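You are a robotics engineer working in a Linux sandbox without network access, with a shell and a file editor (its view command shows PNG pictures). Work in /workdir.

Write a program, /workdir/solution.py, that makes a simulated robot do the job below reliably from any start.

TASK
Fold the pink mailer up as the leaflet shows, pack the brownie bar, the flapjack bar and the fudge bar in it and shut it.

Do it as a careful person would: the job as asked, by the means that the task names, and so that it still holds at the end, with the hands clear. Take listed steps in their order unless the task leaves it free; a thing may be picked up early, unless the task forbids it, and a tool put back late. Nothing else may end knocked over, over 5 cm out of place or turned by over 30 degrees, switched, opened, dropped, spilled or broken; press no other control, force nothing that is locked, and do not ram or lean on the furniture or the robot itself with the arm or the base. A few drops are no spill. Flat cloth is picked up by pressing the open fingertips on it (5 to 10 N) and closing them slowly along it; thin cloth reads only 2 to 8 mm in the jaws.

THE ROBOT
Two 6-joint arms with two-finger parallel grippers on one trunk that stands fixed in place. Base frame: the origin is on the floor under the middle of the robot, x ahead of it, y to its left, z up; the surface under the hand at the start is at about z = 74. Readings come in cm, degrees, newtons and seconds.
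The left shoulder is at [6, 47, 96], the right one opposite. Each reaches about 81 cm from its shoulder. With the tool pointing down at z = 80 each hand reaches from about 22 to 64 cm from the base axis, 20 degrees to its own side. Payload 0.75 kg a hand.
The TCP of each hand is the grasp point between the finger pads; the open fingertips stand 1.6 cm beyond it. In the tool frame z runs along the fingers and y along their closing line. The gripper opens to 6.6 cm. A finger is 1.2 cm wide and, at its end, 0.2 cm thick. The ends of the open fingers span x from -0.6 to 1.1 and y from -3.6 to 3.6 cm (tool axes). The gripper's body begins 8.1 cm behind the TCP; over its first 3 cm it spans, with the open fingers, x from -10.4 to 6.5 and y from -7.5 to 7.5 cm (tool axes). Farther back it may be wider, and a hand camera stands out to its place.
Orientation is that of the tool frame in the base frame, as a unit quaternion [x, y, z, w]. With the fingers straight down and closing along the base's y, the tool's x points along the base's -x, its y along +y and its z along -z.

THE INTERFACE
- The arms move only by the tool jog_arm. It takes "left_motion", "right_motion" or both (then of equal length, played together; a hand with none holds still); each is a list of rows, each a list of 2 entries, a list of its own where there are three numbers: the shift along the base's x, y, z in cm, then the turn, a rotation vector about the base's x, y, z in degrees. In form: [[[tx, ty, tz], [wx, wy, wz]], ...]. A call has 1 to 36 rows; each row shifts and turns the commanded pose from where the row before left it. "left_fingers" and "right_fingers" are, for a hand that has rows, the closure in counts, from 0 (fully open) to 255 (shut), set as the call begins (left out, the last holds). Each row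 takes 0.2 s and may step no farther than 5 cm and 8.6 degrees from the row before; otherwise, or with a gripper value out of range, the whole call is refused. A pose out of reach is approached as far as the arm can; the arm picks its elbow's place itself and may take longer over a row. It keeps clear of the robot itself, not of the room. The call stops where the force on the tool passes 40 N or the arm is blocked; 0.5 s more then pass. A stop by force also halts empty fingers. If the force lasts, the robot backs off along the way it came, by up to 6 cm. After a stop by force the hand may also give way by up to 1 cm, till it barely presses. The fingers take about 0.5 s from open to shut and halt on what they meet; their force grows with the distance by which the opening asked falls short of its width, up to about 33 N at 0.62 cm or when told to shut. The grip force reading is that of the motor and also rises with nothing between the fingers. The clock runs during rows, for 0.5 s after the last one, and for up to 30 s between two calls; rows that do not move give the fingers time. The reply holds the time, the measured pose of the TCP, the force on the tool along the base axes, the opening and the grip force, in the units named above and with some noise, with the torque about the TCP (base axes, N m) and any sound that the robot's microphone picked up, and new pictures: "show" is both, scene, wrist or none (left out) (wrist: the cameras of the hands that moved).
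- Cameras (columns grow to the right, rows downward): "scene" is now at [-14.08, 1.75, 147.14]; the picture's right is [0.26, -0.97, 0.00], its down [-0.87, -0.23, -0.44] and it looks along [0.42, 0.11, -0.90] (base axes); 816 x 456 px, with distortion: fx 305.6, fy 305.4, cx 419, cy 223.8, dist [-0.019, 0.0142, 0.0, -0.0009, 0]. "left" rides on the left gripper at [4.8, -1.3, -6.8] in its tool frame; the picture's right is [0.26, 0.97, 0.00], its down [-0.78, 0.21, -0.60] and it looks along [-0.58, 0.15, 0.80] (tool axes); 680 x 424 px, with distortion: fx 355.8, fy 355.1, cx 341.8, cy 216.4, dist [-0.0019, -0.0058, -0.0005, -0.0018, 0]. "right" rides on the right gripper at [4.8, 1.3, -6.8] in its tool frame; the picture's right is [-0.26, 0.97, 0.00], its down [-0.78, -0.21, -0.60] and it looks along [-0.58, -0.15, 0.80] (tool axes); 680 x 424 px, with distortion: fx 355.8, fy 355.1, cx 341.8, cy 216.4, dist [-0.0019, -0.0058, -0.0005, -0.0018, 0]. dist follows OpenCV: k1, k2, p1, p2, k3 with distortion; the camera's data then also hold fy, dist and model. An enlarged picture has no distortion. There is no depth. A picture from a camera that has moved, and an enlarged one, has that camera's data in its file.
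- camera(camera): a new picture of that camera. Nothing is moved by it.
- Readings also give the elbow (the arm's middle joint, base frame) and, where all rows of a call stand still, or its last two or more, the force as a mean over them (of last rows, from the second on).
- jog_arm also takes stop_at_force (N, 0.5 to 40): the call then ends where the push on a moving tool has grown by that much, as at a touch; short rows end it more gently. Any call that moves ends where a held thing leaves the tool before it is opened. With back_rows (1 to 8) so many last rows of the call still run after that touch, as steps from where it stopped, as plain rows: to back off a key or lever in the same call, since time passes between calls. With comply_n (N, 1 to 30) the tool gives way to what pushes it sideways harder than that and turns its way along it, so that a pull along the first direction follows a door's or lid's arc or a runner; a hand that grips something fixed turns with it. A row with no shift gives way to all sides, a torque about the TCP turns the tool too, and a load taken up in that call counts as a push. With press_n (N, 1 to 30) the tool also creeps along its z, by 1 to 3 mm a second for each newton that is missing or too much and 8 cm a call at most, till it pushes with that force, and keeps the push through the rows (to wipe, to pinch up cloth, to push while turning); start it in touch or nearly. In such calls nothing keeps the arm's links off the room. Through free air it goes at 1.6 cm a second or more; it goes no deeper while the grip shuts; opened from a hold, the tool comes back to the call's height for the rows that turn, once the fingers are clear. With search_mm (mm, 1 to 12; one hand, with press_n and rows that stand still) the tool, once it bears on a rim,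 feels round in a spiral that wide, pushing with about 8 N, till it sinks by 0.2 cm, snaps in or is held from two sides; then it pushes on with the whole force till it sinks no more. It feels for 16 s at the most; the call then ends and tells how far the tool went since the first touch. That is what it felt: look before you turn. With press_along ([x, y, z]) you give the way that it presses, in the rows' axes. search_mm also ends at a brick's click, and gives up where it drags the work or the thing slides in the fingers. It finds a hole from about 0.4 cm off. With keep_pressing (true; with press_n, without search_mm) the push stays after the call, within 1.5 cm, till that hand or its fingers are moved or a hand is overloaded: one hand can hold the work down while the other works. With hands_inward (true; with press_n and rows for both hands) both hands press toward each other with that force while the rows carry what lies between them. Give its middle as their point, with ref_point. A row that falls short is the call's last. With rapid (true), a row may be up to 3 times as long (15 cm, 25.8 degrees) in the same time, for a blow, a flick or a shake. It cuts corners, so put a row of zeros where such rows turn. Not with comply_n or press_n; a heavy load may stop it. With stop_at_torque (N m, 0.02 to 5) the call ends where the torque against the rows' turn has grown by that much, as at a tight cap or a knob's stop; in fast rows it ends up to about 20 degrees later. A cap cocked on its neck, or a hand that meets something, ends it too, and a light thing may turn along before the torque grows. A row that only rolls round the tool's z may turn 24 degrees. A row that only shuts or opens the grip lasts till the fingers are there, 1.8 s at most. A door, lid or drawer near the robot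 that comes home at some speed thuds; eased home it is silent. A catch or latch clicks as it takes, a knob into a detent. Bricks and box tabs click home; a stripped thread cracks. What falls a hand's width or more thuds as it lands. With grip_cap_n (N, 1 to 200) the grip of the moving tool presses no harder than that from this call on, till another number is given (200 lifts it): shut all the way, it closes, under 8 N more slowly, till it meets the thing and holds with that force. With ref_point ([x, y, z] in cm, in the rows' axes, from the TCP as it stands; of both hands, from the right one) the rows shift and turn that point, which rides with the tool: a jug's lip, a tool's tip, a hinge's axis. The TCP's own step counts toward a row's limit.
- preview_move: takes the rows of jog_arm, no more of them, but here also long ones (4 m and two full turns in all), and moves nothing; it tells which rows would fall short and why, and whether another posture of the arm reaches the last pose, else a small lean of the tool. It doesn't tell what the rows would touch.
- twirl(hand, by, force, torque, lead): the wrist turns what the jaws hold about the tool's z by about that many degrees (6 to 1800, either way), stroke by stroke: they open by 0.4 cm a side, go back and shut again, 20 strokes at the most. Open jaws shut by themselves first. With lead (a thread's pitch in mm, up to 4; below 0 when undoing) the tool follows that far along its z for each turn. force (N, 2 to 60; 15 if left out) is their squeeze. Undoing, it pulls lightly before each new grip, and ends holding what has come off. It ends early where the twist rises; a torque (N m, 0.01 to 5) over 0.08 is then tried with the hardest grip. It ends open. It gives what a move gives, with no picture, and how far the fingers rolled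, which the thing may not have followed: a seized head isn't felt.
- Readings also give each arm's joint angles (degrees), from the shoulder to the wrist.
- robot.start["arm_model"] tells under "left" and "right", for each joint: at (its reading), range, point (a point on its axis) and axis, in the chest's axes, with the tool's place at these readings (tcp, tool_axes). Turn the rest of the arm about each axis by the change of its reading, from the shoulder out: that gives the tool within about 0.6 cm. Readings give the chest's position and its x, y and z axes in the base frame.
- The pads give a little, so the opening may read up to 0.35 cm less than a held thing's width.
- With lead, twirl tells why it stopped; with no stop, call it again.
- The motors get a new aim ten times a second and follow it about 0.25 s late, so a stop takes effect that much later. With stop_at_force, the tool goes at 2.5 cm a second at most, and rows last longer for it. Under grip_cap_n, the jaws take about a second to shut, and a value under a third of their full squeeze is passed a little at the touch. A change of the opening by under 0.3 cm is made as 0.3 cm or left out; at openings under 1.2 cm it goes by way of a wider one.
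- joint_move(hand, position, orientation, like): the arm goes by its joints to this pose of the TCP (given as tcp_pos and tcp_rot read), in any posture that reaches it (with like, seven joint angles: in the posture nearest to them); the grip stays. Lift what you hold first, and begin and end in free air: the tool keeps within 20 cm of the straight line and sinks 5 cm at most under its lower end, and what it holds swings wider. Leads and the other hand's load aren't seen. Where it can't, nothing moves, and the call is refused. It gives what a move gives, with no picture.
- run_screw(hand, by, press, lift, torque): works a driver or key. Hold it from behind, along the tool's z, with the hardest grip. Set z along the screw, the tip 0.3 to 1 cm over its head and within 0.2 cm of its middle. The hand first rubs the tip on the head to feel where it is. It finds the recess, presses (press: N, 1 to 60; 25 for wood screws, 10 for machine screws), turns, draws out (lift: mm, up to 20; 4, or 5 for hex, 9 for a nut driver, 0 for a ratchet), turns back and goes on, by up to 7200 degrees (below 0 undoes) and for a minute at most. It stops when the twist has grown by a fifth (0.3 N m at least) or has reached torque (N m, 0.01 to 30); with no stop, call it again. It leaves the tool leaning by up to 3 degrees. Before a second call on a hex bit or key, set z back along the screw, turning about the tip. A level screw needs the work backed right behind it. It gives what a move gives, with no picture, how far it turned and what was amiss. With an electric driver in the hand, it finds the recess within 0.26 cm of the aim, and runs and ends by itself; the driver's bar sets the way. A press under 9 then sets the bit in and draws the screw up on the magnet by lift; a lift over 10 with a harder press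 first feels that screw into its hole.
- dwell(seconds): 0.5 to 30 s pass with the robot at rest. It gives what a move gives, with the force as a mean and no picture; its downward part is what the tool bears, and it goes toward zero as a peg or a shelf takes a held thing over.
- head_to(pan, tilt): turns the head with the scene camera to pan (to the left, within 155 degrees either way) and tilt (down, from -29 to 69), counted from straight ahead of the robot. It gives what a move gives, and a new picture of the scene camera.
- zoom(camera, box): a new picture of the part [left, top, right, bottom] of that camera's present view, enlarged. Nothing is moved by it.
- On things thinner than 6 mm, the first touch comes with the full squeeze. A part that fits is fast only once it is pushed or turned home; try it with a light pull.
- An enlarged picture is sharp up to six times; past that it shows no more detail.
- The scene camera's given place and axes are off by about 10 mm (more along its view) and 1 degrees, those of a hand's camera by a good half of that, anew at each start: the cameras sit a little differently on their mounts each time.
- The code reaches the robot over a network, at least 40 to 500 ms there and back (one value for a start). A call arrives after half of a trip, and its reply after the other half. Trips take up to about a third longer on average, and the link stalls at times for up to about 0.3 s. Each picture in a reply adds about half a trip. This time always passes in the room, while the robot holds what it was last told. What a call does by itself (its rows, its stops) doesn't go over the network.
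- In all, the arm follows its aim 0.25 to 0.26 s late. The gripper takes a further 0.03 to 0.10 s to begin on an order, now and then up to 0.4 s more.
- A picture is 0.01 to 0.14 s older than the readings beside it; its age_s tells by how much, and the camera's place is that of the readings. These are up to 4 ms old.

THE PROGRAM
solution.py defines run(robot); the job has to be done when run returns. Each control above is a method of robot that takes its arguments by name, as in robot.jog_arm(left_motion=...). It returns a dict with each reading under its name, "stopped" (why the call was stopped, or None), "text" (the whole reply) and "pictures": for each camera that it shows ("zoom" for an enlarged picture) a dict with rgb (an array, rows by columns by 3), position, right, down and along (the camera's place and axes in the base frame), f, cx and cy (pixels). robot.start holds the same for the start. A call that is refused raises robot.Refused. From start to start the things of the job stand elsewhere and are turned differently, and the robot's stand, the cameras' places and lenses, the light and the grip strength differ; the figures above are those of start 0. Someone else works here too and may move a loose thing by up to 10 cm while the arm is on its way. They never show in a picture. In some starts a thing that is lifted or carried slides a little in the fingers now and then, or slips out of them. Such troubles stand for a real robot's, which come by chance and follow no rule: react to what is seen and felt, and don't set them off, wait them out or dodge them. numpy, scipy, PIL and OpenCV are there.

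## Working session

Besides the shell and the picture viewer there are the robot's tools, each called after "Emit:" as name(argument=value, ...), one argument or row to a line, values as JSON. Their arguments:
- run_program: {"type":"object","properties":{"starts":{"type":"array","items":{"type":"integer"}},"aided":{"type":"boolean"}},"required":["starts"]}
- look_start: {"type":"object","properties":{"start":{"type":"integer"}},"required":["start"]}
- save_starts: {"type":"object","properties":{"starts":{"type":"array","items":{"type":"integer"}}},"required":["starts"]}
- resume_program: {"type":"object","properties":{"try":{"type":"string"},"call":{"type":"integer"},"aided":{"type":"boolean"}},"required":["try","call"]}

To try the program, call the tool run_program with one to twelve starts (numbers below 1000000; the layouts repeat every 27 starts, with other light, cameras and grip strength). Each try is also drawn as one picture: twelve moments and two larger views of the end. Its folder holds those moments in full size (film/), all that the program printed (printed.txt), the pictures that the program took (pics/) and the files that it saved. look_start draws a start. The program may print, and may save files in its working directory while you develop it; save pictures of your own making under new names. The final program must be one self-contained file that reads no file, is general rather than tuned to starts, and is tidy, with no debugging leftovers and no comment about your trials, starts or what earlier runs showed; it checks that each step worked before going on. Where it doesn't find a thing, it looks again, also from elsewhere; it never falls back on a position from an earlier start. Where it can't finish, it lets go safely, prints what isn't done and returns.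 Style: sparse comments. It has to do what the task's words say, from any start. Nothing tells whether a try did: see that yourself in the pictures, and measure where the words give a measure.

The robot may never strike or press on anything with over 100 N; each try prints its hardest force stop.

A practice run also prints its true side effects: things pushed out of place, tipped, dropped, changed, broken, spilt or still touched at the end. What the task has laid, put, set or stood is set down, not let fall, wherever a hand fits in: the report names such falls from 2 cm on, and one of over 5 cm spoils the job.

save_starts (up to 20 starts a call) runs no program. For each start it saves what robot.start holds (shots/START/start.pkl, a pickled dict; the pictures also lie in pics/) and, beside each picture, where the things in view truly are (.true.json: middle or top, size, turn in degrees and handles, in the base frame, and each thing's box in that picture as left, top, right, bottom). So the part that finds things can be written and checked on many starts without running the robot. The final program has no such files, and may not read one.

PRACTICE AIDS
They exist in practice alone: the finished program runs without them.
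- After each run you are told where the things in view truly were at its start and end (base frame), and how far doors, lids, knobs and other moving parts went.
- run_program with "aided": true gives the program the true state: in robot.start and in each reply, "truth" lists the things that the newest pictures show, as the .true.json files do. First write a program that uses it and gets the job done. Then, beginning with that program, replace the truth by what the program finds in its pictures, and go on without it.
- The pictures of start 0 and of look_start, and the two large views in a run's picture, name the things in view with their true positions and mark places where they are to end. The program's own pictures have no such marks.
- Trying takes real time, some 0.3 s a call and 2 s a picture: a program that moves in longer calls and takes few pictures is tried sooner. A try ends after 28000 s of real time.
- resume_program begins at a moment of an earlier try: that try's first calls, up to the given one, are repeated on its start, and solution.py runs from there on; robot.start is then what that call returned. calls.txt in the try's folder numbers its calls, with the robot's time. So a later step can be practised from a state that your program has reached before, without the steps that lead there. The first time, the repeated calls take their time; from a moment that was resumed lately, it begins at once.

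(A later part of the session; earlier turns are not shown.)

```bash
cd /workdir/dev; cat p1_geom.py p3_motion.py
```

```text
"""Folds the pink mailer as its leaflet shows, packs the three bars and shuts it.

Lengths are in cm and angles in degrees. The mailer's own frame has its origin under the middle
of its floor, X toward the lid, Y to the left and Z up.
"""
import itertools

import cv2
import numpy as np
from scipy.ndimage import map_coordinates, uniform_filter1d
from scipy.optimize import least_squares
from scipy.spatial.transform import Rotation

SIDE = {'left': 1, 'right': -1}
TABLE = 74.0
CARD = 0.15
OPEN = 6.6
TIP = np.array([0.25, 0.0, 1.6])
DOWN = np.diag([-1.0, 1.0, -1.0])


class Trouble(Exception):
    """A step that could not be brought to its end."""


# ---------------------------------------------------------------- geometry

def vec(*v):
    return np.array(v, float)


def unit(v):
    return np.asarray(v, float) / np.linalg.norm(v)


def sind(a):
    return np.sin(np.radians(a))


def cosd(a):
    return np.cos(np.radians(a))


def rx(a):
    c, s = cosd(a), sind(a)
    return np.array([[1, 0, 0], [0, c, -s], [0, s, c]])


def ry(a):
    c, s = cosd(a), sind(a)
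    return np.array([[c, 0, s], [0, 1, 0], [-s, 0, c]])


def rz(a):
    c, s = cosd(a), sind(a)
    return np.array([[c, -s, 0], [s, c, 0], [0, 0, 1]])


def turn(w):
    return cv2.Rodrigues(np.radians(np.asarray(w, float)))[0]


def turn_of(R):
    return Rotation.from_matrix(R).as_rotvec(degrees=True)


def wrap(a, period=360):
    return (a + period / 2) % period - period / 2


def tool_axes(z, y):
    """The tool's axes with the fingers along z and closing as nearly as may be along y."""
    z = unit(z)
    y = unit(np.asarray(y, float) - z * np.dot(y, z))
    return np.c_[np.cross(y, z), y, z]


# ---------------------------------------------------------------- the arms' kinematics

UPPER, UPPER_BEND, FORE, HAND = 30.585, 11.23, 30.0, 19.97
FLANGE = ry(-90) @ DOWN
JOINT_RANGE = np.array([[-175, 175], [-104, 70], [2, 178], [-175, 175], [-105, 126], [-175, 175]], float)


def forward(hand, q):
    """TCP position and axes, and a point on each joint's axis with that axis."""
    s = SIDE[hand]
    shoulder = vec(6, 47 * s, 96)
    R = rz(-s * q[0])
    axes = [vec(0, 0, -s), R[:, 1], R[:, 1]]
    elbow = shoulder + UPPER * (R @ ry(q[1] + UPPER_BEND))[:, 2]
    R = R @ ry(q[1] + q[2] - 90)
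    wrist = elbow + FORE * R[:, 0]
    axes.append(-s * R[:, 0])
    R = R @ rx(-s * q[3]) @ ry(q[4])
    axes += [R[:, 1], -s * R[:, 0]]
    points = np.array([shoulder, shoulder, elbow, elbow, wrist, wrist])
    return wrist + HAND * R[:, 0], R @ rx(-s * q[5]) @ FLANGE, points, np.array(axes)


def inverse(hand, p, R, near):
    """Joint angles for a TCP pose, in the posture nearest to the angles given."""
    s = SIDE[hand]
    w = p - HAND * R[:, 2] - vec(6, 47 * s, 96)
    d = np.linalg.norm(w)
    rise = np.degrees(np.arcsin(w[2] / d))
    a = np.degrees(np.arccos(np.clip((UPPER ** 2 + d * d - FORE ** 2) / (2 * UPPER * d), -1, 1)))
    b = np.degrees(np.arccos(np.clip((FORE ** 2 + d * d - UPPER ** 2) / (2 * FORE * d), -1, 1)))
    q0, q1 = -s * np.degrees(np.arctan2(w[1], w[0])), 90 - rise - a - UPPER_BEND
    q2 = b - rise + 90 - q1
    M = (rz(-s * q0) @ ry(q1 + q2 - 90)).T @ R @ FLANGE.T
    pitch = np.degrees(np.arccos(np.clip(M[0, 0], -1, 1)))
    roll1 = -s * np.degrees(np.arctan2(M[1, 0], -M[2, 0]))
    roll2 = -s * np.degrees(np.arctan2(M[0, 1], M[0, 2]))
    wrists = [vec(near[3] + wrap(roll1 + k - near[3]), p, near[5] + wrap(roll2 + k - near[5]))
              for k, p in ((0, pitch), (180, -pitch))]
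    return np.r_[q0, q1, q2, min(wrists, key=lambda c: np.abs(c - near[3:]).sum())]


def weight_torque(hand, q):
    """Roughly what the arm's own weight puts on each joint, in N m."""
    p, R, points, axes = forward(hand, q)
    parts = ((1, 0.8, (points[0] + points[2]) / 2), (2, 0.85, 0.35 * points[2] + 0.65 * points[4]), (5, 0.6, p - 10 * R[:, 2]))
    return sum((np.arange(6) <= last) * (np.cross(at - points, vec(0, 0, -0.0981 * mass)) * axes).sum(1)
               for last, mass, at in parts)


# ---------------------------------------------------------------- the mailer

def mirrored(half):
    return half + [(x, -y) for x, y in reversed(half)]


def make_panels():
    """name: (parent, a point on the crease, the crease's axis, outline in the flat blank)."""
    panels = {
        'floor': (None, None, None, mirrored([(-6.1, 9.58), (6.1, 9.58)])),
        'front': ('floor', (-6.1, 0), (0, 1), mirrored([(-11.4, 0.3), (-12.4, 1.1), (-12.4, 9.35), (-6.1, 9.35)])),
        'back': ('floor', (6.1, 0), (0, -1), mirrored([(6.1, 9.35), (12.49, 9.35)])),
        'lid': ('back', (12.49, 0), (0, -1), mirrored([(12.49, 8.75), (24.42, 8.75)])),
        'tuck': ('lid', (24.42, 0), (0, -1),
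                 mirrored([(24.42, 8.36), (28.2, 8.36), (29.1, 8.17), (29.75, 7.7), (30.2, 7.0), (30.37, 6.1)])),
    }
    ear = [(6.25, 9.35), (6.25, 14.6), (6.6, 14.95), (10.65, 14.95), (12.0, 12.45), (12.27, 9.35)]
    for hand, s in SIDE.items():
        for name, parent, y, outline in (
                ('outer', 'floor', 9.58, [(-6.12, 9.58), (-6.12, 15.97), (6.12, 15.97), (6.12, 9.58)]),
                ('top', hand + ' outer', 15.97, [(-5.82, 15.97), (-5.8, 16.47), (5.8, 16.47), (5.82, 15.97)]),
                ('inner', hand + ' top', 16.47, [(-5.8, 16.47), (-5.52, 22.6), (5.52, 22.6), (5.8, 16.47)]),
                ('back ear', 'back', 9.35, ear),
                ('front ear', 'front', 9.35, [(-x, y) for x, y in reversed(ear)]),
                ('wing', 'lid', 8.75, [(12.56, 8.75), (12.96, 10.18), (13.84, 11.43), (14.85, 12.46),
                                       (17.72, 14.35), (22.0, 14.35), (23.87, 8.75)])):
            panels[f'{hand} {name}'] = (parent, (0, s * y), (s, 0), [(x, s * y) for x, y in outline[::s]])
    return panels


PANELS = make_panels()


def rim_samples(outline, spacing=0.7):
    """Points along a panel's outline and the outward direction at each."""
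    corners = np.c_[outline, np.zeros(len(outline))]
    points, outward = [], []
    for a, b in zip(corners, np.roll(corners, -1, 0)):
        n = int(np.linalg.norm(b - a) / spacing)
        points += [a + (b - a) * (k + 0.5) / n for k in range(n)]
        outward += [np.cross(vec(0, 0, 1), unit(b - a))] * n
    return np.array(points), np.array(outward)


RIMS = {name: rim_samples(panel[3]) for name, panel in PANELS.items()}


class Mailer:
    """Where the mailer lies and how far each crease is folded."""

    def __init__(self, x, y, yaw, folds=None):
        self.x, self.y, self.yaw = x, y, yaw
        self.folds = dict.fromkeys(list(PANELS)[1:], 0.0) | (folds or {})

    def changed(self, shift=(0, 0, 0), folds=None):
        return Mailer(self.x + shift[0], self.y + shift[1], self.yaw + shift[2], self.folds | (folds or {}))

    def way_to(self, other):
        return vec(other.x - self.x, other.y - self.y, wrap(other.yaw - self.yaw))

    @property
    def axes(self):
        return rz(self.yaw)

    def to_base(self, p):
        return vec(self.x, self.y, TABLE) + np.asarray(p, float) @ self.axes.T

    def from_base(self, p):
        return (np.asarray(p, float) - vec(self.x, self.y, TABLE)) @ self.axes

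    def frames(self):
        """For each panel the turn and shift that take it from the flat blank to the base frame."""
        frames = {'floor': (self.axes, vec(self.x, self.y, TABLE + CARD / 2))}
        for name, (parent, pivot, axis, _) in PANELS.items():
            if parent:
                R, t = frames[parent]
                fold, pivot = turn(vec(*axis, 0) * self.folds[name]), vec(*pivot, 0)
                frames[name] = (R @ fold, t + R @ (pivot - fold @ pivot))
        return frames

    def outlines(self):
        return {name: np.array(PANELS[name][3]) @ R[:, :2].T + t for name, (R, t) in self.frames().items()}

    def rim(self, eye):
        """The rims of the faces that are turned toward the eye, with their outward directions."""
        points, outward = [], []
        for name, (R, t) in self.frames().items():
            p = RIMS[name][0] @ R.T + t
            points.append(p + R[:, 2] * CARD / 2 * np.sign(R[:, 2] @ (eye - p[0])))
            outward.append(RIMS[name][1] @ R.T)
        return np.concatenate(points), np.concatenate(outward)


# ---------------------------------------------------------------- moving

ARM_SPREAD = vec(1.5, 1.5, 2.0, 4.0, 3.0, 4.0, 0.3, 0.3, 0.3, 0.4, 0.4, 0.4)
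GIVE = vec(0.7, 0.2, 0.19, 0.7, 0.38, 2.0)
REACH = 59.8
PARK = vec(16, -28, 120)


class Pose:
    """A place and axes for the fingertips, and the force with which they are to push there."""

    def __init__(self, at, axes, push=(0, 0, 0)):
        self.at, self.axes, self.push = np.asarray(at, float), axes, np.asarray(push, float)

    def toward(self, other, share):
        return Pose(self.at + share * (other.at - self.at), turn(share * turn_of(other.axes @ self.axes.T)) @ self.axes,
                    self.push + share * (other.push - self.push))

    def shifted(self, by, push=(0, 0, 0)):
        return Pose(self.at + by, self.axes, push)

    def rows_to(self, other, step):
        return int(np.ceil(max(np.linalg.norm(other.at - self.at) / step, np.linalg.norm(other.push - self.push) / 4,
                               np.linalg.norm(turn_of(other.axes @ self.axes.T)) / min(3 * step + 1, 6.5), 0.1)))


class Arm:
    """One arm. Its poses are those of the point between the ends of the fingers, as they truly lie.

    errors holds the joints' offsets, a shift of the shoulder and a turn of the camera on its mount.
    """

    def __init__(self, hand, start):
        self.hand, self.side = hand, SIDE[hand]
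        self.errors = self.calibrated = np.zeros(12)
        self.lag = np.c_[np.zeros(6), vec(0, 0.15, 0.15, 0, 0, 0), vec(0.35, 0.55, 0.35, 0.15, 0.15, 0.2)]
        self.lag_spread = np.array([np.diag([0.2, 0.04, 0.15]) ** 2] * 6)
        self.travel = 0.0
        self.mount = None
        self.read(start)
        self.settle()

    def read(self, reply):
        if self.hand + '_tcp_pos' in reply:
            self.tcp = vec(*reply[self.hand + '_tcp_pos']), Rotation.from_quat(reply[self.hand + '_tcp_rot']).as_matrix()
            self.joints = inverse(self.hand, *self.tcp, np.delete(reply[self.hand + '_joint angles'], 2))
            self.width = reply[self.hand + '_grip_width']
            self.squeeze = reply[self.hand + '_grip_force']
            self.force = vec(*reply[self.hand + '_contact_force'])

    def settle(self):
        """Takes the measured pose as the commanded one."""
        self.aim, self.wanted, self.drag, self.push = self.tcp, self.joints, np.zeros(6), np.zeros(3)

    def pose_at(self, joints, errors=None):
        errors = self.errors if errors is None else errors
        p, R = forward(self.hand, joints + errors[:6])[:2]
        return p + R @ TIP + errors[6:9], R

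    def stretch(self, pose):
        """How far from the shoulder the wrist has to be."""
        return np.linalg.norm(pose.at - self.errors[6:9] - pose.axes @ (TIP + vec(0, 0, HAND)) - vec(6, 47 * self.side, 96))

    def joints_for(self, pose, near):
        if self.stretch(pose) > REACH:
            raise Trouble(f'the {self.hand} hand does not reach {pose.at.round(1)}')
        p = pose.at - self.errors[6:9] - pose.axes @ TIP
        return inverse(self.hand, p, pose.axes, near + self.errors[:6]) - self.errors[:6]

    def posture_for(self, path):
        """Joint angles for a path's first pose, with the wrist turned the way that leaves it room all along the path."""
        def room(joints):
            least = 12
            for a, b in zip(path, path[1:] + path[-1:]):
                for share in np.linspace(0, 1, a.rows_to(b, 3) + 1):
                    q = joints = self.joints_for(a.toward(b, share), joints)
                    least = min(least, 172 - abs(q[3]), 172 - abs(q[5]), 2 * abs(q[4] + self.errors[4]) - 20, 122 - q[4], 101 + q[4])
            return least + 2 * (joints[4] * self.wanted[4] > 0)

        true = self.joints_for(path[0], self.wanted) + self.errors[:6]
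        flipped = true * vec(1, 1, 1, 1, -1, 1) + vec(0, 0, 0, 180, 0, 180)
        return max((wrap(q - self.errors[:6]) for q in (true, flipped)), key=room)

    def lens_at(self, joints, errors=None):
        errors = self.errors if errors is None else errors
        p, R = self.pose_at(joints, errors)
        R = R @ turn(errors[9:])
        return self.mount.placed(p + R @ (self.mount.position - TIP), R @ self.mount.axes)

    @property
    def pose(self):
        return Pose(*self.pose_at(self.joints))

    @property
    def goal(self):
        return Pose(*self.pose_at(self.wanted), self.push)

    def lag_causes(self, joints):
        """What a joint trails its command by: something of its own, the weight on it and friction."""
        return np.c_[np.ones(6), weight_torque(self.hand, joints), -self.drag]

    def learn_lag(self):
        """Improves the estimate of the lag from where a move through free air has ended."""
        causes = self.lag_causes(self.wanted)
        miss = self.joints - inverse(self.hand, *self.aim, self.wanted) - (causes * self.lag).sum(1)
        self.lag_spread[:, 0, 0] += min(0.0006 * self.travel, 0.02)
        self.travel = 0.0
        for j, cause in enumerate(causes):
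            noise = (0.08 if j < 3 else 0.15) + 0.5 * (abs(self.drag[j]) < 1)
            gain = self.lag_spread[j] @ cause / (cause @ self.lag_spread[j] @ cause + noise ** 2)
            self.lag[j] += gain * np.clip(miss[j], -1, 1)
            self.lag_spread[j] -= np.outer(gain, cause @ self.lag_spread[j])

    def row(self, pose):
        """The row that leads on to this pose, with a lead in each joint that makes up for its lag."""
        joints = self.joints_for(pose, self.wanted)
        self.drag = np.clip(self.drag + (joints - self.wanted) / 0.12, -1, 1)
        self.travel += np.abs(joints - self.wanted).max()
        points, axes = forward(self.hand, joints)[2:]
        torque = (np.cross(pose.at - points, pose.push / 100) * axes).sum(1)
        aim = forward(self.hand, joints - (self.lag_causes(joints) * self.lag).sum(1) + GIVE * torque)[:2]
        row = [(aim[0] - self.aim[0]).tolist(), turn_of(aim[1] @ self.aim[1].T).tolist()]
        self.aim, self.wanted, self.push = aim, joints, pose.push
        return row


def closure(width):
    return int(round(np.clip(255 * (1 - width / OPEN), 0, 255)))


class Rig:
    """The robot with both arms."""

    def __init__(self, robot):
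        self.robot = robot
        self.arms = {hand: Arm(hand, robot.start) for hand in SIDE}

    def call(self, name, **arguments):
        reply = getattr(self.robot, name)(**arguments)
        for arm in self.arms.values():
            arm.read(reply)
        return reply

    def jump(self, arm, joints):
        """Goes by the joints, after which the commanded pose is known exactly."""
        p, R = forward(arm.hand, joints)[:2]
        self.call('joint_move', hand=arm.hand, position=p.tolist(), orientation=Rotation.from_matrix(R).as_quat().tolist(),
                  like=np.insert(joints, 2, 0).tolist())
        arm.aim, arm.wanted, arm.drag, arm.push = (p, R), joints, np.zeros(6), np.zeros(3)

    def park(self, arm):
        if np.abs(arm.wanted[:3] - PARK).max() > 3:
            self.jump(arm, np.r_[PARK, arm.wanted[3:]])

    def go(self, arm, path):
        """Goes to where a path begins. Where the wrist has to turn far, it does so out at the side."""
        joints = arm.posture_for(path)
        if np.abs(joints - arm.wanted)[3:].max() > 60:
            self.park(arm)
            self.jump(arm, np.r_[PARK, joints[3:]])
        self.jump(arm, joints)

    def move(self, paths, step=3.0, widths=None, rest=0, free=False, **options):
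        """Leads each arm through its list of poses; the lists are of one length and played together."""
        poses = {arm: [] for arm in paths}
        last = {arm: arm.goal for arm in paths}
        for leg in zip(*paths.values()):
            leg = dict(zip(paths, leg))
            n = max(last[arm].rows_to(leg[arm], step) for arm in paths)
            for arm in paths:
                poses[arm] += [last[arm].toward(leg[arm], (k + 1) / n) for k in range(n)]
            last = leg
        for arm in paths:
            poses[arm] += [last[arm]] * rest
        count = len(next(iter(poses.values())))
        show = options.pop('show', None)
        for first in range(0, count, 36):
            arguments = dict(options)
            if show and first + 36 >= count:
                arguments['show'] = show
            for arm in paths:
                arguments[arm.hand + '_motion'] = [arm.row(pose) for pose in poses[arm][first:first + 36]]
                if widths and arm in widths and not first:
                    arguments[arm.hand + '_fingers'] = closure(widths[arm])
            reply = self.call('jog_arm', **arguments)
            if reply['stopped'] or any('out of reach' in key for key in reply):
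                for arm in paths:
                    arm.settle()
                return reply
        for arm in paths if free else ():
            arm.learn_lag()
        return reply
```

```bash
cd /workdir/dev; cat p4_survey.py p5_fold.py p6_walls.py
```

```text
# ---------------------------------------------------------------- finding things

FIRST_VIEWS = ((3, 14, 18, 0, 10, -25), (4, 14, 11, 8, 20, 10), (8, 16, 9, 0, 5, 60))
CLOSE_VIEWS = ((6, 12, 8, -15, 0, -60), (8, 26, 8, 20, 50, -110), (16, 13, 8, 15, 0, -90), (7, 22, 8, -10, 55, 30),
               (14, 12, 8, 10, 0, 75), (23, 18, 8, -25, 55, 135))
SCENE_SPREAD = vec(1, 1, 1.5, 1, 1, 1)
DRIFT_SPREAD = vec(0.06, 0.06, 0.06, 0.15, 0.15, 0.15)


def leaning(x, y, roll=0):
    """Tool axes with the wrist leaning by x away from the robot and by y to the left."""
    return rx(-y) @ ry(x) @ rz(roll) @ DOWN


class Bench(Rig):
    """The robot and what it knows of the table."""

    def __init__(self, robot):
        super().__init__(robot)
        self.mailer = Mailer(32, 0, 0)
        self.scene_error = np.zeros(6)
        self.views, self.lays = [], []

    def find_mounts(self, pictures):
        for arm in self.arms.values():
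            picture, (p, R) = Picture(pictures[arm.hand]), arm.tcp
            arm.mount = fit_mount(picture, picture.lens.placed((picture.lens.position - p) @ R, R.T @ picture.lens.axes))[0]

    def overview(self):
        """A picture of the whole table with the arms out of the way."""
        for arm in self.arms.values():
            self.park(arm)
        picture = Picture(self.call('head_to', pan=0, tilt=48)['pictures']['scene'])
        picture.lens = picture.lens.nudged(self.scene_error)
        return picture

    def find_mailer(self):
        picture = self.overview()
        score, found = search_mailer(picture, picture.lens, self.mailer, range(-180, 180, 5))
        if score < 0.4:
            raise Trouble('the mailer is not to be seen')
        x = fit_rims([picture], lambda x: [(picture.lens, found.changed(x))], np.zeros(3), lambda x: x / 3, (10, 6, 3))[0]
        self.mailer = found.changed(x)
        print('   found', score, vec(self.mailer.x, self.mailer.y, self.mailer.yaw))

    def calibrate(self, views, reaches):
        """Finds the arms' errors and the flat blank's exact place from all the hands' pictures of it."""
        arms = list(self.arms.values())
        self.lays.append(self.mailer)
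        for n in range(len(views)):
            paths = {}
            for k, arm in enumerate(arms):
                x, y, z, pitch, lean, roll = views[n - k]
                at = vec(max(self.mailer.x + x, 33), np.clip(self.mailer.y, -5, 5) + arm.side * y, TABLE + z)
                paths[arm] = [Pose(at + vec(0, arm.side * k, 2 * k), leaning(pitch, arm.side * lean, arm.side * roll)) for k in (1.5, 0)]
                self.go(arm, paths[arm])
            reply = self.move(paths, rest=1, free=True, show='wrist')
            self.views += [(k, len(self.lays) - 1, arm.joints, Picture(reply['pictures'][arm.hand])) for k, arm in enumerate(arms)]

        def model(x):
            lays = [lay.changed(x[24 + 3 * n:]) for n, lay in enumerate(self.lays)]
            return [(arms[k].lens_at(joints, x[12 * k:12 * k + 12]), lays[n]) for k, n, joints, _ in self.views]

        spread = np.r_[ARM_SPREAD, ARM_SPREAD, [2.5, 2.5, 3] * len(self.lays)]
        x = np.r_[arms[0].calibrated, arms[1].calibrated, [0, 0, 0] * len(self.lays)]
        x, counts = fit_rims([view[3] for view in self.views], model, x, lambda x: x / spread, reaches)
        self.lays = [lay.changed(x[24 + 3 * n:]) for n, lay in enumerate(self.lays)]
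        self.mailer = self.lays[-1]
        for k, arm in enumerate(arms):
            arm.errors = arm.calibrated = x[12 * k:12 * k + 12]
        print(x, counts, vec(self.mailer.x, self.mailer.y, self.mailer.yaw))

    def look(self, reply, moved=0.3, folds=()):
        """Corrects the mailer's place and the folds named by the hands' pictures."""
        arms = [arm for arm in self.arms.values() if arm.hand in reply['pictures']]
        pictures = [Picture(reply['pictures'][arm.hand]) for arm in arms]
        n = 6 * len(arms)

        def mailer(x):
            return self.mailer.changed(x[n:n + 3], {name: self.mailer.folds[name] + a for name, a in zip(folds, x[n + 3:])})

        def errors(x, k):
            return arms[k].calibrated + np.r_[np.zeros(6), x[6 * k:6 * k + 6]]

        def model(x):
            folded = mailer(x)
            return [(arm.lens_at(arm.joints, errors(x, k)), folded) for k, arm in enumerate(arms)]

        spread = np.r_[np.tile(DRIFT_SPREAD, len(arms)), moved, moved, 3 * moved, [15] * len(folds)]
        reaches = (40, 24, 12, 6, 3) if moved > 0.5 or folds else (24, 12, 6, 3)
        x, counts = fit_rims(pictures, model, np.zeros(len(spread)), lambda x: x / spread, reaches)
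        for arm, picture, (lens, m) in zip(arms, pictures, model(x)):
            draw(picture, lens, m, 'fit_' + arm.hand)
        for k, arm in enumerate(arms):
            arm.errors = errors(x, k)
        self.mailer = mailer(x)
        print('   look', x[n:n + 3], 'arm', x[:3], counts, {k: round(self.mailer.folds[k], 1) for k in folds}, vec(self.mailer.x, self.mailer.y, self.mailer.yaw))
        return counts


# ---------------------------------------------------------------- handling card

EX, EY, UP = np.eye(3)
FINGER = 0.16
PRY_TRIES = ((-1.3, 0.35), (-1.6, 0.45), (-1.0, 0.3), (-2.0, 0.35), (-1.3, 0.55), (-0.6, 0.4), (-1.5, 0.25), (-2.4, 0.45))
DRAG_SPOTS = ((0, 20), (4, 20), (4, 13), (0, 13), (4, 7), (9, 13), (9, 7), (15, 7), (19, 12), (22, 7))


def swung(start, toward, angle):
    """The direction start, turned by this angle toward a direction square to it."""
    return start * cosd(angle) + toward * sind(angle)


def rest_after(angle, seconds):
    """Where a crease comes to rest after it has been bent this far for this long."""
    return (0.55 + 0.08 * min(seconds / 20, 1)) * (angle - 8)


class Folder(Bench):

    def at(self, point, axes, push=(0, 0, 0), mailer=None):
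        mailer = mailer or self.mailer
        return Pose(mailer.to_base(point), mailer.axes @ axes, mailer.axes @ vec(*push))

    def finger_at(self, point, axes, which, width=OPEN, push=(0, 0, 0)):
        """The pose that brings the end of the finger on the side which to this point."""
        return self.at(point - axes[:, 1] * np.sign(axes[:, 1] @ which) * (width + FINGER) / 2, axes, push)

    def on_panel(self, name, point, axes, folds=None):
        """A pose that is given in the flat blank, carried along with a panel."""
        R, t = self.mailer.changed(folds=folds).frames()[name]
        return Pose(t + R @ vec(*point), R @ axes)

    def fold(self, angles):
        self.mailer = self.mailer.changed(folds=angles)

    def where(self, arm):
        return self.mailer.from_base(arm.pose.at)

    def approach(self, paths, widths, off=5.0, **options):
        """Brings each hand along its fingers to where its path begins, and takes pictures there."""
        leads = {arm: [path[0].shifted(-off * path[0].axes[:, 2]), path[0]] for arm, path in paths.items()}
        for arm, path in paths.items():
            self.go(arm, leads[arm] + path[1:])
        return self.move(leads, widths=widths, rest=1, free=True, show='wrist', grip_cap_n=200, **options)

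    def withdraw(self, *arms, by=6.0, **options):
        return self.move({arm: [arm.goal.shifted(np.zeros(3)), arm.goal.shifted(-by * arm.goal.axes[:, 2])] for arm in arms}, **options)

    def hovering(self, spots):
        return {arm: [self.at((*point, 2.5), axes)] for arm, (point, axes) in spots.items()}

    def press(self, spots, force=12):
        """Presses each hand's shut fingers on its spot, given as a point and tool axes."""
        self.move({arm: [self.at((*point, 0.6), axes), self.at((*point, 0.1), axes), self.at((*point, 0.1), axes, -force * UP)]
                   for arm, (point, axes) in spots.items()}, step=0.5)

    def drag(self, target, spots):
        """Slides the mailer over the table under both hands' fingertips."""
        def poses(share, z, force=0):
            there = self.mailer.changed(share * self.mailer.way_to(target))
            return {arm: self.at((*point, z), axes, -force * UP, there) for arm, (point, axes) in spots.items()}

        def paths(*stages):
            return {arm: [stage[arm] for stage in stages] for arm in spots}

        self.look(self.approach(paths(poses(0, 9), poses(0, 0), poses(1, 0)), dict.fromkeys(spots, OPEN), 2), 1.0)
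        for _ in range(4):
            self.move(paths(poses(0, 4)), widths=dict.fromkeys(spots, 0))
            self.press(spots, 10)
            self.move(paths(*[poses(share, 0.1, 10) for share in np.linspace(0.2, 1, 5)]), step=1.2)
            self.move(paths(poses(1, 0.1, 10), poses(1, 0.6), poses(1, 2)), step=1.5)
            reply = self.move(paths(poses(1, 9)), widths=dict.fromkeys(spots, OPEN), rest=1, show='wrist')
            self.mailer = self.mailer.changed(self.mailer.way_to(target))
            self.look(reply, 1.5)
            if np.abs(self.mailer.way_to(target) / vec(1.2, 1.5, 4)).max() < 1:
                return
        raise Trouble('the mailer does not slide')

    def flat_spots(self, target):
        """The two spots on the flat blank that lie farthest apart and stay in reach while it is dragged."""
        left, right = self.arms.values()

        def fit(pair):
            poses = [[self.at((*point, 0), DOWN, mailer=mailer) for point in pair] for mailer in (self.mailer, target)]
            return min(min(a.at[0] - 26.5, b.at[0] - 26.5, a.at[1] - b.at[1] - 18, 57 - left.stretch(a), 57 - right.stretch(b), 0)
                       for a, b in poses) * 10 + np.linalg.norm(np.subtract(*pair))

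        pair = max(itertools.product(DRAG_SPOTS, [(x, -y) for x, y in DRAG_SPOTS]), key=fit)
        return {left: (pair[0], DOWN), right: (pair[1], DOWN)}

    def pry(self, arm, name, edge, out, axes, angle):
        """Raises a flat panel a little: the jaws span it, close on its edge and roll about the inner finger."""
        def pose(a, width=OPEN, z=0.0, force=20):
            roll = turn(np.cross(out, UP) * a)
            return self.at(vec(*edge, z) - (OPEN - gap) * out + roll @ out * width / 2, roll @ axes, -force * UP)

        for tilt, gap in PRY_TRIES:
            self.look(self.approach({arm: [pose(tilt, z=1.5, force=0), pose(angle)]}, {arm: OPEN}, 3), 0.6)
            self.move({arm: [pose(tilt, z=0.4, force=0), pose(tilt, force=0), pose(tilt)]}, step=0.5)
            self.move({arm: [pose(tilt)]}, widths={arm: OPEN - gap - 0.9}, grip_cap_n=8, rest=2)
            span, reached = arm.width, tilt
            for angles in (np.r_[np.arange(tilt, 3, 0.5), 4, 6, 8, 11, 14, 17], np.linspace(20, angle, 3)):
                if arm.squeeze > 1.5:
                    self.move({arm: [pose(a, span, force=np.interp(a, (8, 20), (20, 12))) for a in angles]}, step=1.5)
                    reached = angles[-1]
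            held = arm.squeeze > 1.5
            self.move({arm: [pose(reached, span, force=0), pose(reached, span, 1.5, 0), pose(reached / 2, span, 5, 0)]},
                      widths={arm: OPEN}, grip_cap_n=200)
            if held or reached == angle:
                self.fold({name: 0.35 * angle})
                return
        raise Trouble(f'the {name} would not come off the table')

    def twist(self, arm, name, point, toward, facing, angle, seconds, holds):
        """Pinches a flap and turns it about its crease and back. The hand lies in the flap's plane, in the direction toward."""
        axes = tool_axes(-vec(*toward, 0), facing * UP)

        def pose(a, off=0.0):
            return self.on_panel(name, vec(*point, 0) - off * axes[:, 2], axes, {name: a})

        start = self.mailer.folds[name]
        paths = {arm: [pose(start, 5)] + [pose(a) for a in np.linspace(start, angle, 8)]}
        reply = self.approach(paths | self.hovering(holds), {arm: 4} | dict.fromkeys(holds, 0), 3)
        self.look(reply, 0.6, [PANELS[name][0], name])
        start = self.mailer.folds[name]
        self.move({arm: [pose(start, 2), pose(start)]}, step=1.0, rest=1, free=True)
        self.press(holds)
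        self.move({arm: [pose(start)]}, widths={arm: 0}, rest=2)
        self.move({arm: [pose(a) for a in np.linspace(start, angle, 14)]}, step=1.5)
        self.fold({name: angle})
        snap(self, (0, 0, 6))
        self.call('dwell', seconds=seconds)
        rest = rest_after(angle, seconds)
        self.move({arm: [pose(a) for a in np.linspace(angle, rest, 6)]}, step=1.5)
        self.fold({name: rest})
        self.move({arm: [pose(rest)]}, widths={arm: 2})
        self.withdraw(arm, *holds)
        snap(self, (0, 0, 6))


# ---------------------------------------------------------------- the front and back walls

def carried(pose, before, after, name):
    """Where a pose gets to that rides on a panel while the mailer changes."""
    (R0, t0), (R1, t1) = before.frames()[name], after.frames()[name]
    return Pose(t1 + R1 @ R0.T @ (pose.at - t0), R1 @ R0.T @ pose.axes)


def between(table, key):
    """Reads off a table whose rows begin with their key."""
    table = np.array(table, float)
    return np.array([np.interp(key, table[:, 0], column) for column in table.T[1:]])


EAR_LEANS = ((-10, 25, 42, 135), (20, 15, 44, 140), (50, 3, 46, 150), (80, -9, 34, 160), (105, -11, 18, 165), (130, -18, 9, 165), (156, -27, 6, 165))


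class Walls(Folder):

    def behind_back(self, angle, u, y, slant, tilt, width):
        """The left hand's lower finger behind the back wall, u from its crease, coming in from the side."""
        back = swung(EX, UP, angle - 90)
        point = vec(6.1, y, CARD / 2) + u * swung(EX, UP, angle) + 0.08 * back
        return self.finger_at(point, ry(-angle) @ rz(-slant) @ leaning(0, 90 + tilt), back, width)

    def raise_back(self, target):
        left, right = self.arms.values()
        self.pry(left, 'left wing', (18.6, 14.35), EY, DOWN, 30)
        hold = (0, -3), leaning(0, -35)

        def scoop():
            return [self.finger_at(vec(18.6, y, z), leaning(0, 55), EY) for y, z in ((16.5, 2.5), (15.2, 0.25), (13.3, 0.25), (11, 0.35))]

        def lift():
            return [self.behind_back(*stage, OPEN) for stage in ((3, 11.5, 10, 0, -33), (12, 9, 9.3, 5, -28), (20, 7.5, 8.6, 14, -22),
                                                                 (30, 5.8, 8.4, 26, -14))]

        closing = ((38, 5.0, 8.6, 34, -7, 4.4), (45, 4.9, 8.9, 38, -2, 2.2), (50, 5.0, 9.3, 38, 0, 1.0), (54, 5.1, 9.6, 38, 0, 0))

        def swing(grip, start):
            way = start.way_to(target)
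            stages = [start.changed(way * ramp(angle, 58, 100), {'back': angle}) for angle in np.linspace(start.folds['back'], 141, 14)]
            return stages, [carried(grip, start, stage, 'back').shifted(0.15 * UP) for stage in stages]

        plan = scoop() + lift() + swing(self.behind_back(*closing[-1]), self.mailer.changed(folds={'back': 54}))[1]
        reply = self.approach({left: plan, right: [self.at((*hold[0], 2.5), hold[1])]}, {left: OPEN, right: 0})
        self.look(reply, 0.6, ['left wing'])
        self.press({right: hold}, 20)
        self.move({left: scoop()[1:] + lift()[:2]}, step=0.8, free=True)
        self.move({left: lift()[2:]}, step=1.0, free=True)
        self.fold({'back': 30})
        snap(self, (10, 5, 3))
        for stage in closing:
            self.fold({'back': stage[0]})
            self.move({left: [self.behind_back(*stage)]}, step=1.0, widths={left: stage[-1]}, rest=1, free=stage[-1] > 0)
        snap(self, (10, 5, 3))
        grip = left.pose
        self.withdraw(right, by=8)
        self.park(right)
        stages, poses = swing(grip, self.mailer)
        for part in (slice(0, 4), slice(4, 8), slice(8, 12), slice(12, 14)):
            self.move({left: poses[part]}, step=1.2, free=True, rest=1)
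            self.mailer = stages[part][-1]
            snap(self, (3, 0, 3))
        self.call('dwell', seconds=30)
        back = [carried(poses[-1], self.mailer, self.mailer.changed(folds={'back': a}), 'back') for a in np.linspace(135, 82, 8)]
        self.move({left: back}, step=1.2, free=True)
        self.fold({'back': 80})
        self.move({left: [left.goal]}, widths={left: 3})
        self.withdraw(left, by=9)
        snap(self, (3, 0, 3))

    def raise_front(self):
        left, right = self.arms.values()
        self.pry(left, 'front', (-11.55, 0), -EX, leaning(0, 0, -90), 28)
        holds = {right: ((3.5, -8), leaning(0, -45))}

        def pose(angle, radius=5.0):
            point = vec(-6.1, 3, CARD / 2) + radius * swung(-EX, UP, angle) + 0.1 * swung(-EX, UP, angle - 90)
            return self.finger_at(point, leaning(-np.interp(angle, (20, 70), (25, 42)), 0, -90), -EX)

        def path():
            return [pose(18, 7.3), pose(3, 7), pose(3.5, 5.8), pose(12, 5.3)] + [pose(a) for a in np.linspace(25, 156, 12)]

        self.look(self.approach({left: path()} | self.hovering(holds), {left: OPEN, right: 0}), 0.6, ['front', 'back'])
        self.press(holds, 20)
        self.move({left: path()[1:8]}, step=0.8)
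        snap(self, (0, 0, 3))
        self.move({left: path()[8:]}, step=0.8)
        self.fold({'front': 156})
        snap(self, (0, 0, 3))
        self.call('dwell', seconds=15)
        self.move({left: path()[:8:-1] + [pose(80, 6), pose(80, 10)]}, step=1.5)
        self.fold({'front': 90})
        self.withdraw(left, right)
        snap(self, (0, 0, 3))

    def push_back_ear(self, arm, holder):
        s, name = arm.side, arm.hand + ' back ear'
        holds = {holder: ((0, -14 * s), leaning(0, -30 * s))}

        def pose(angle, radius=4.5, up=0.0):
            axes = leaning(*between(EAR_LEANS, angle) * vec(1, s, s))
            point = self.on_panel(name, (7.2, s * (9.35 + radius), -0.3), DOWN, {name: angle}).at
            return Pose(point + up * UP, self.mailer.axes @ axes)

        def path():
            return [pose(-15, 7, 3), pose(-12)] + [pose(a) for a in np.linspace(0, 153, 14)]

        self.look(self.approach({arm: path()} | self.hovering(holds), {arm: 0, holder: 0}), 0.6, ['back', name])
        self.press(holds)
        self.move({arm: path()[1:9]}, step=0.8, free=True)
        self.move({arm: path()[9:]}, step=0.8, rest=1, free=True)
        self.fold({name: 153})
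        snap(self, (3, 0, 3))
        self.call('dwell', seconds=20)
        self.move({arm: path()[:8:-1] + [pose(75)]}, step=1.5)
        self.fold({name: 90})
        self.withdraw(arm, holder)
        snap(self, (3, 0, 3))

    def turn_front_ear(self, arm, holder):
        s = arm.side
        self.twist(arm, arm.hand + ' front ear', (-10.0, 13.6 * s), (-1, 0), s, 152, 20, {holder: ((0, -14 * s), leaning(0, -30 * s))})
```

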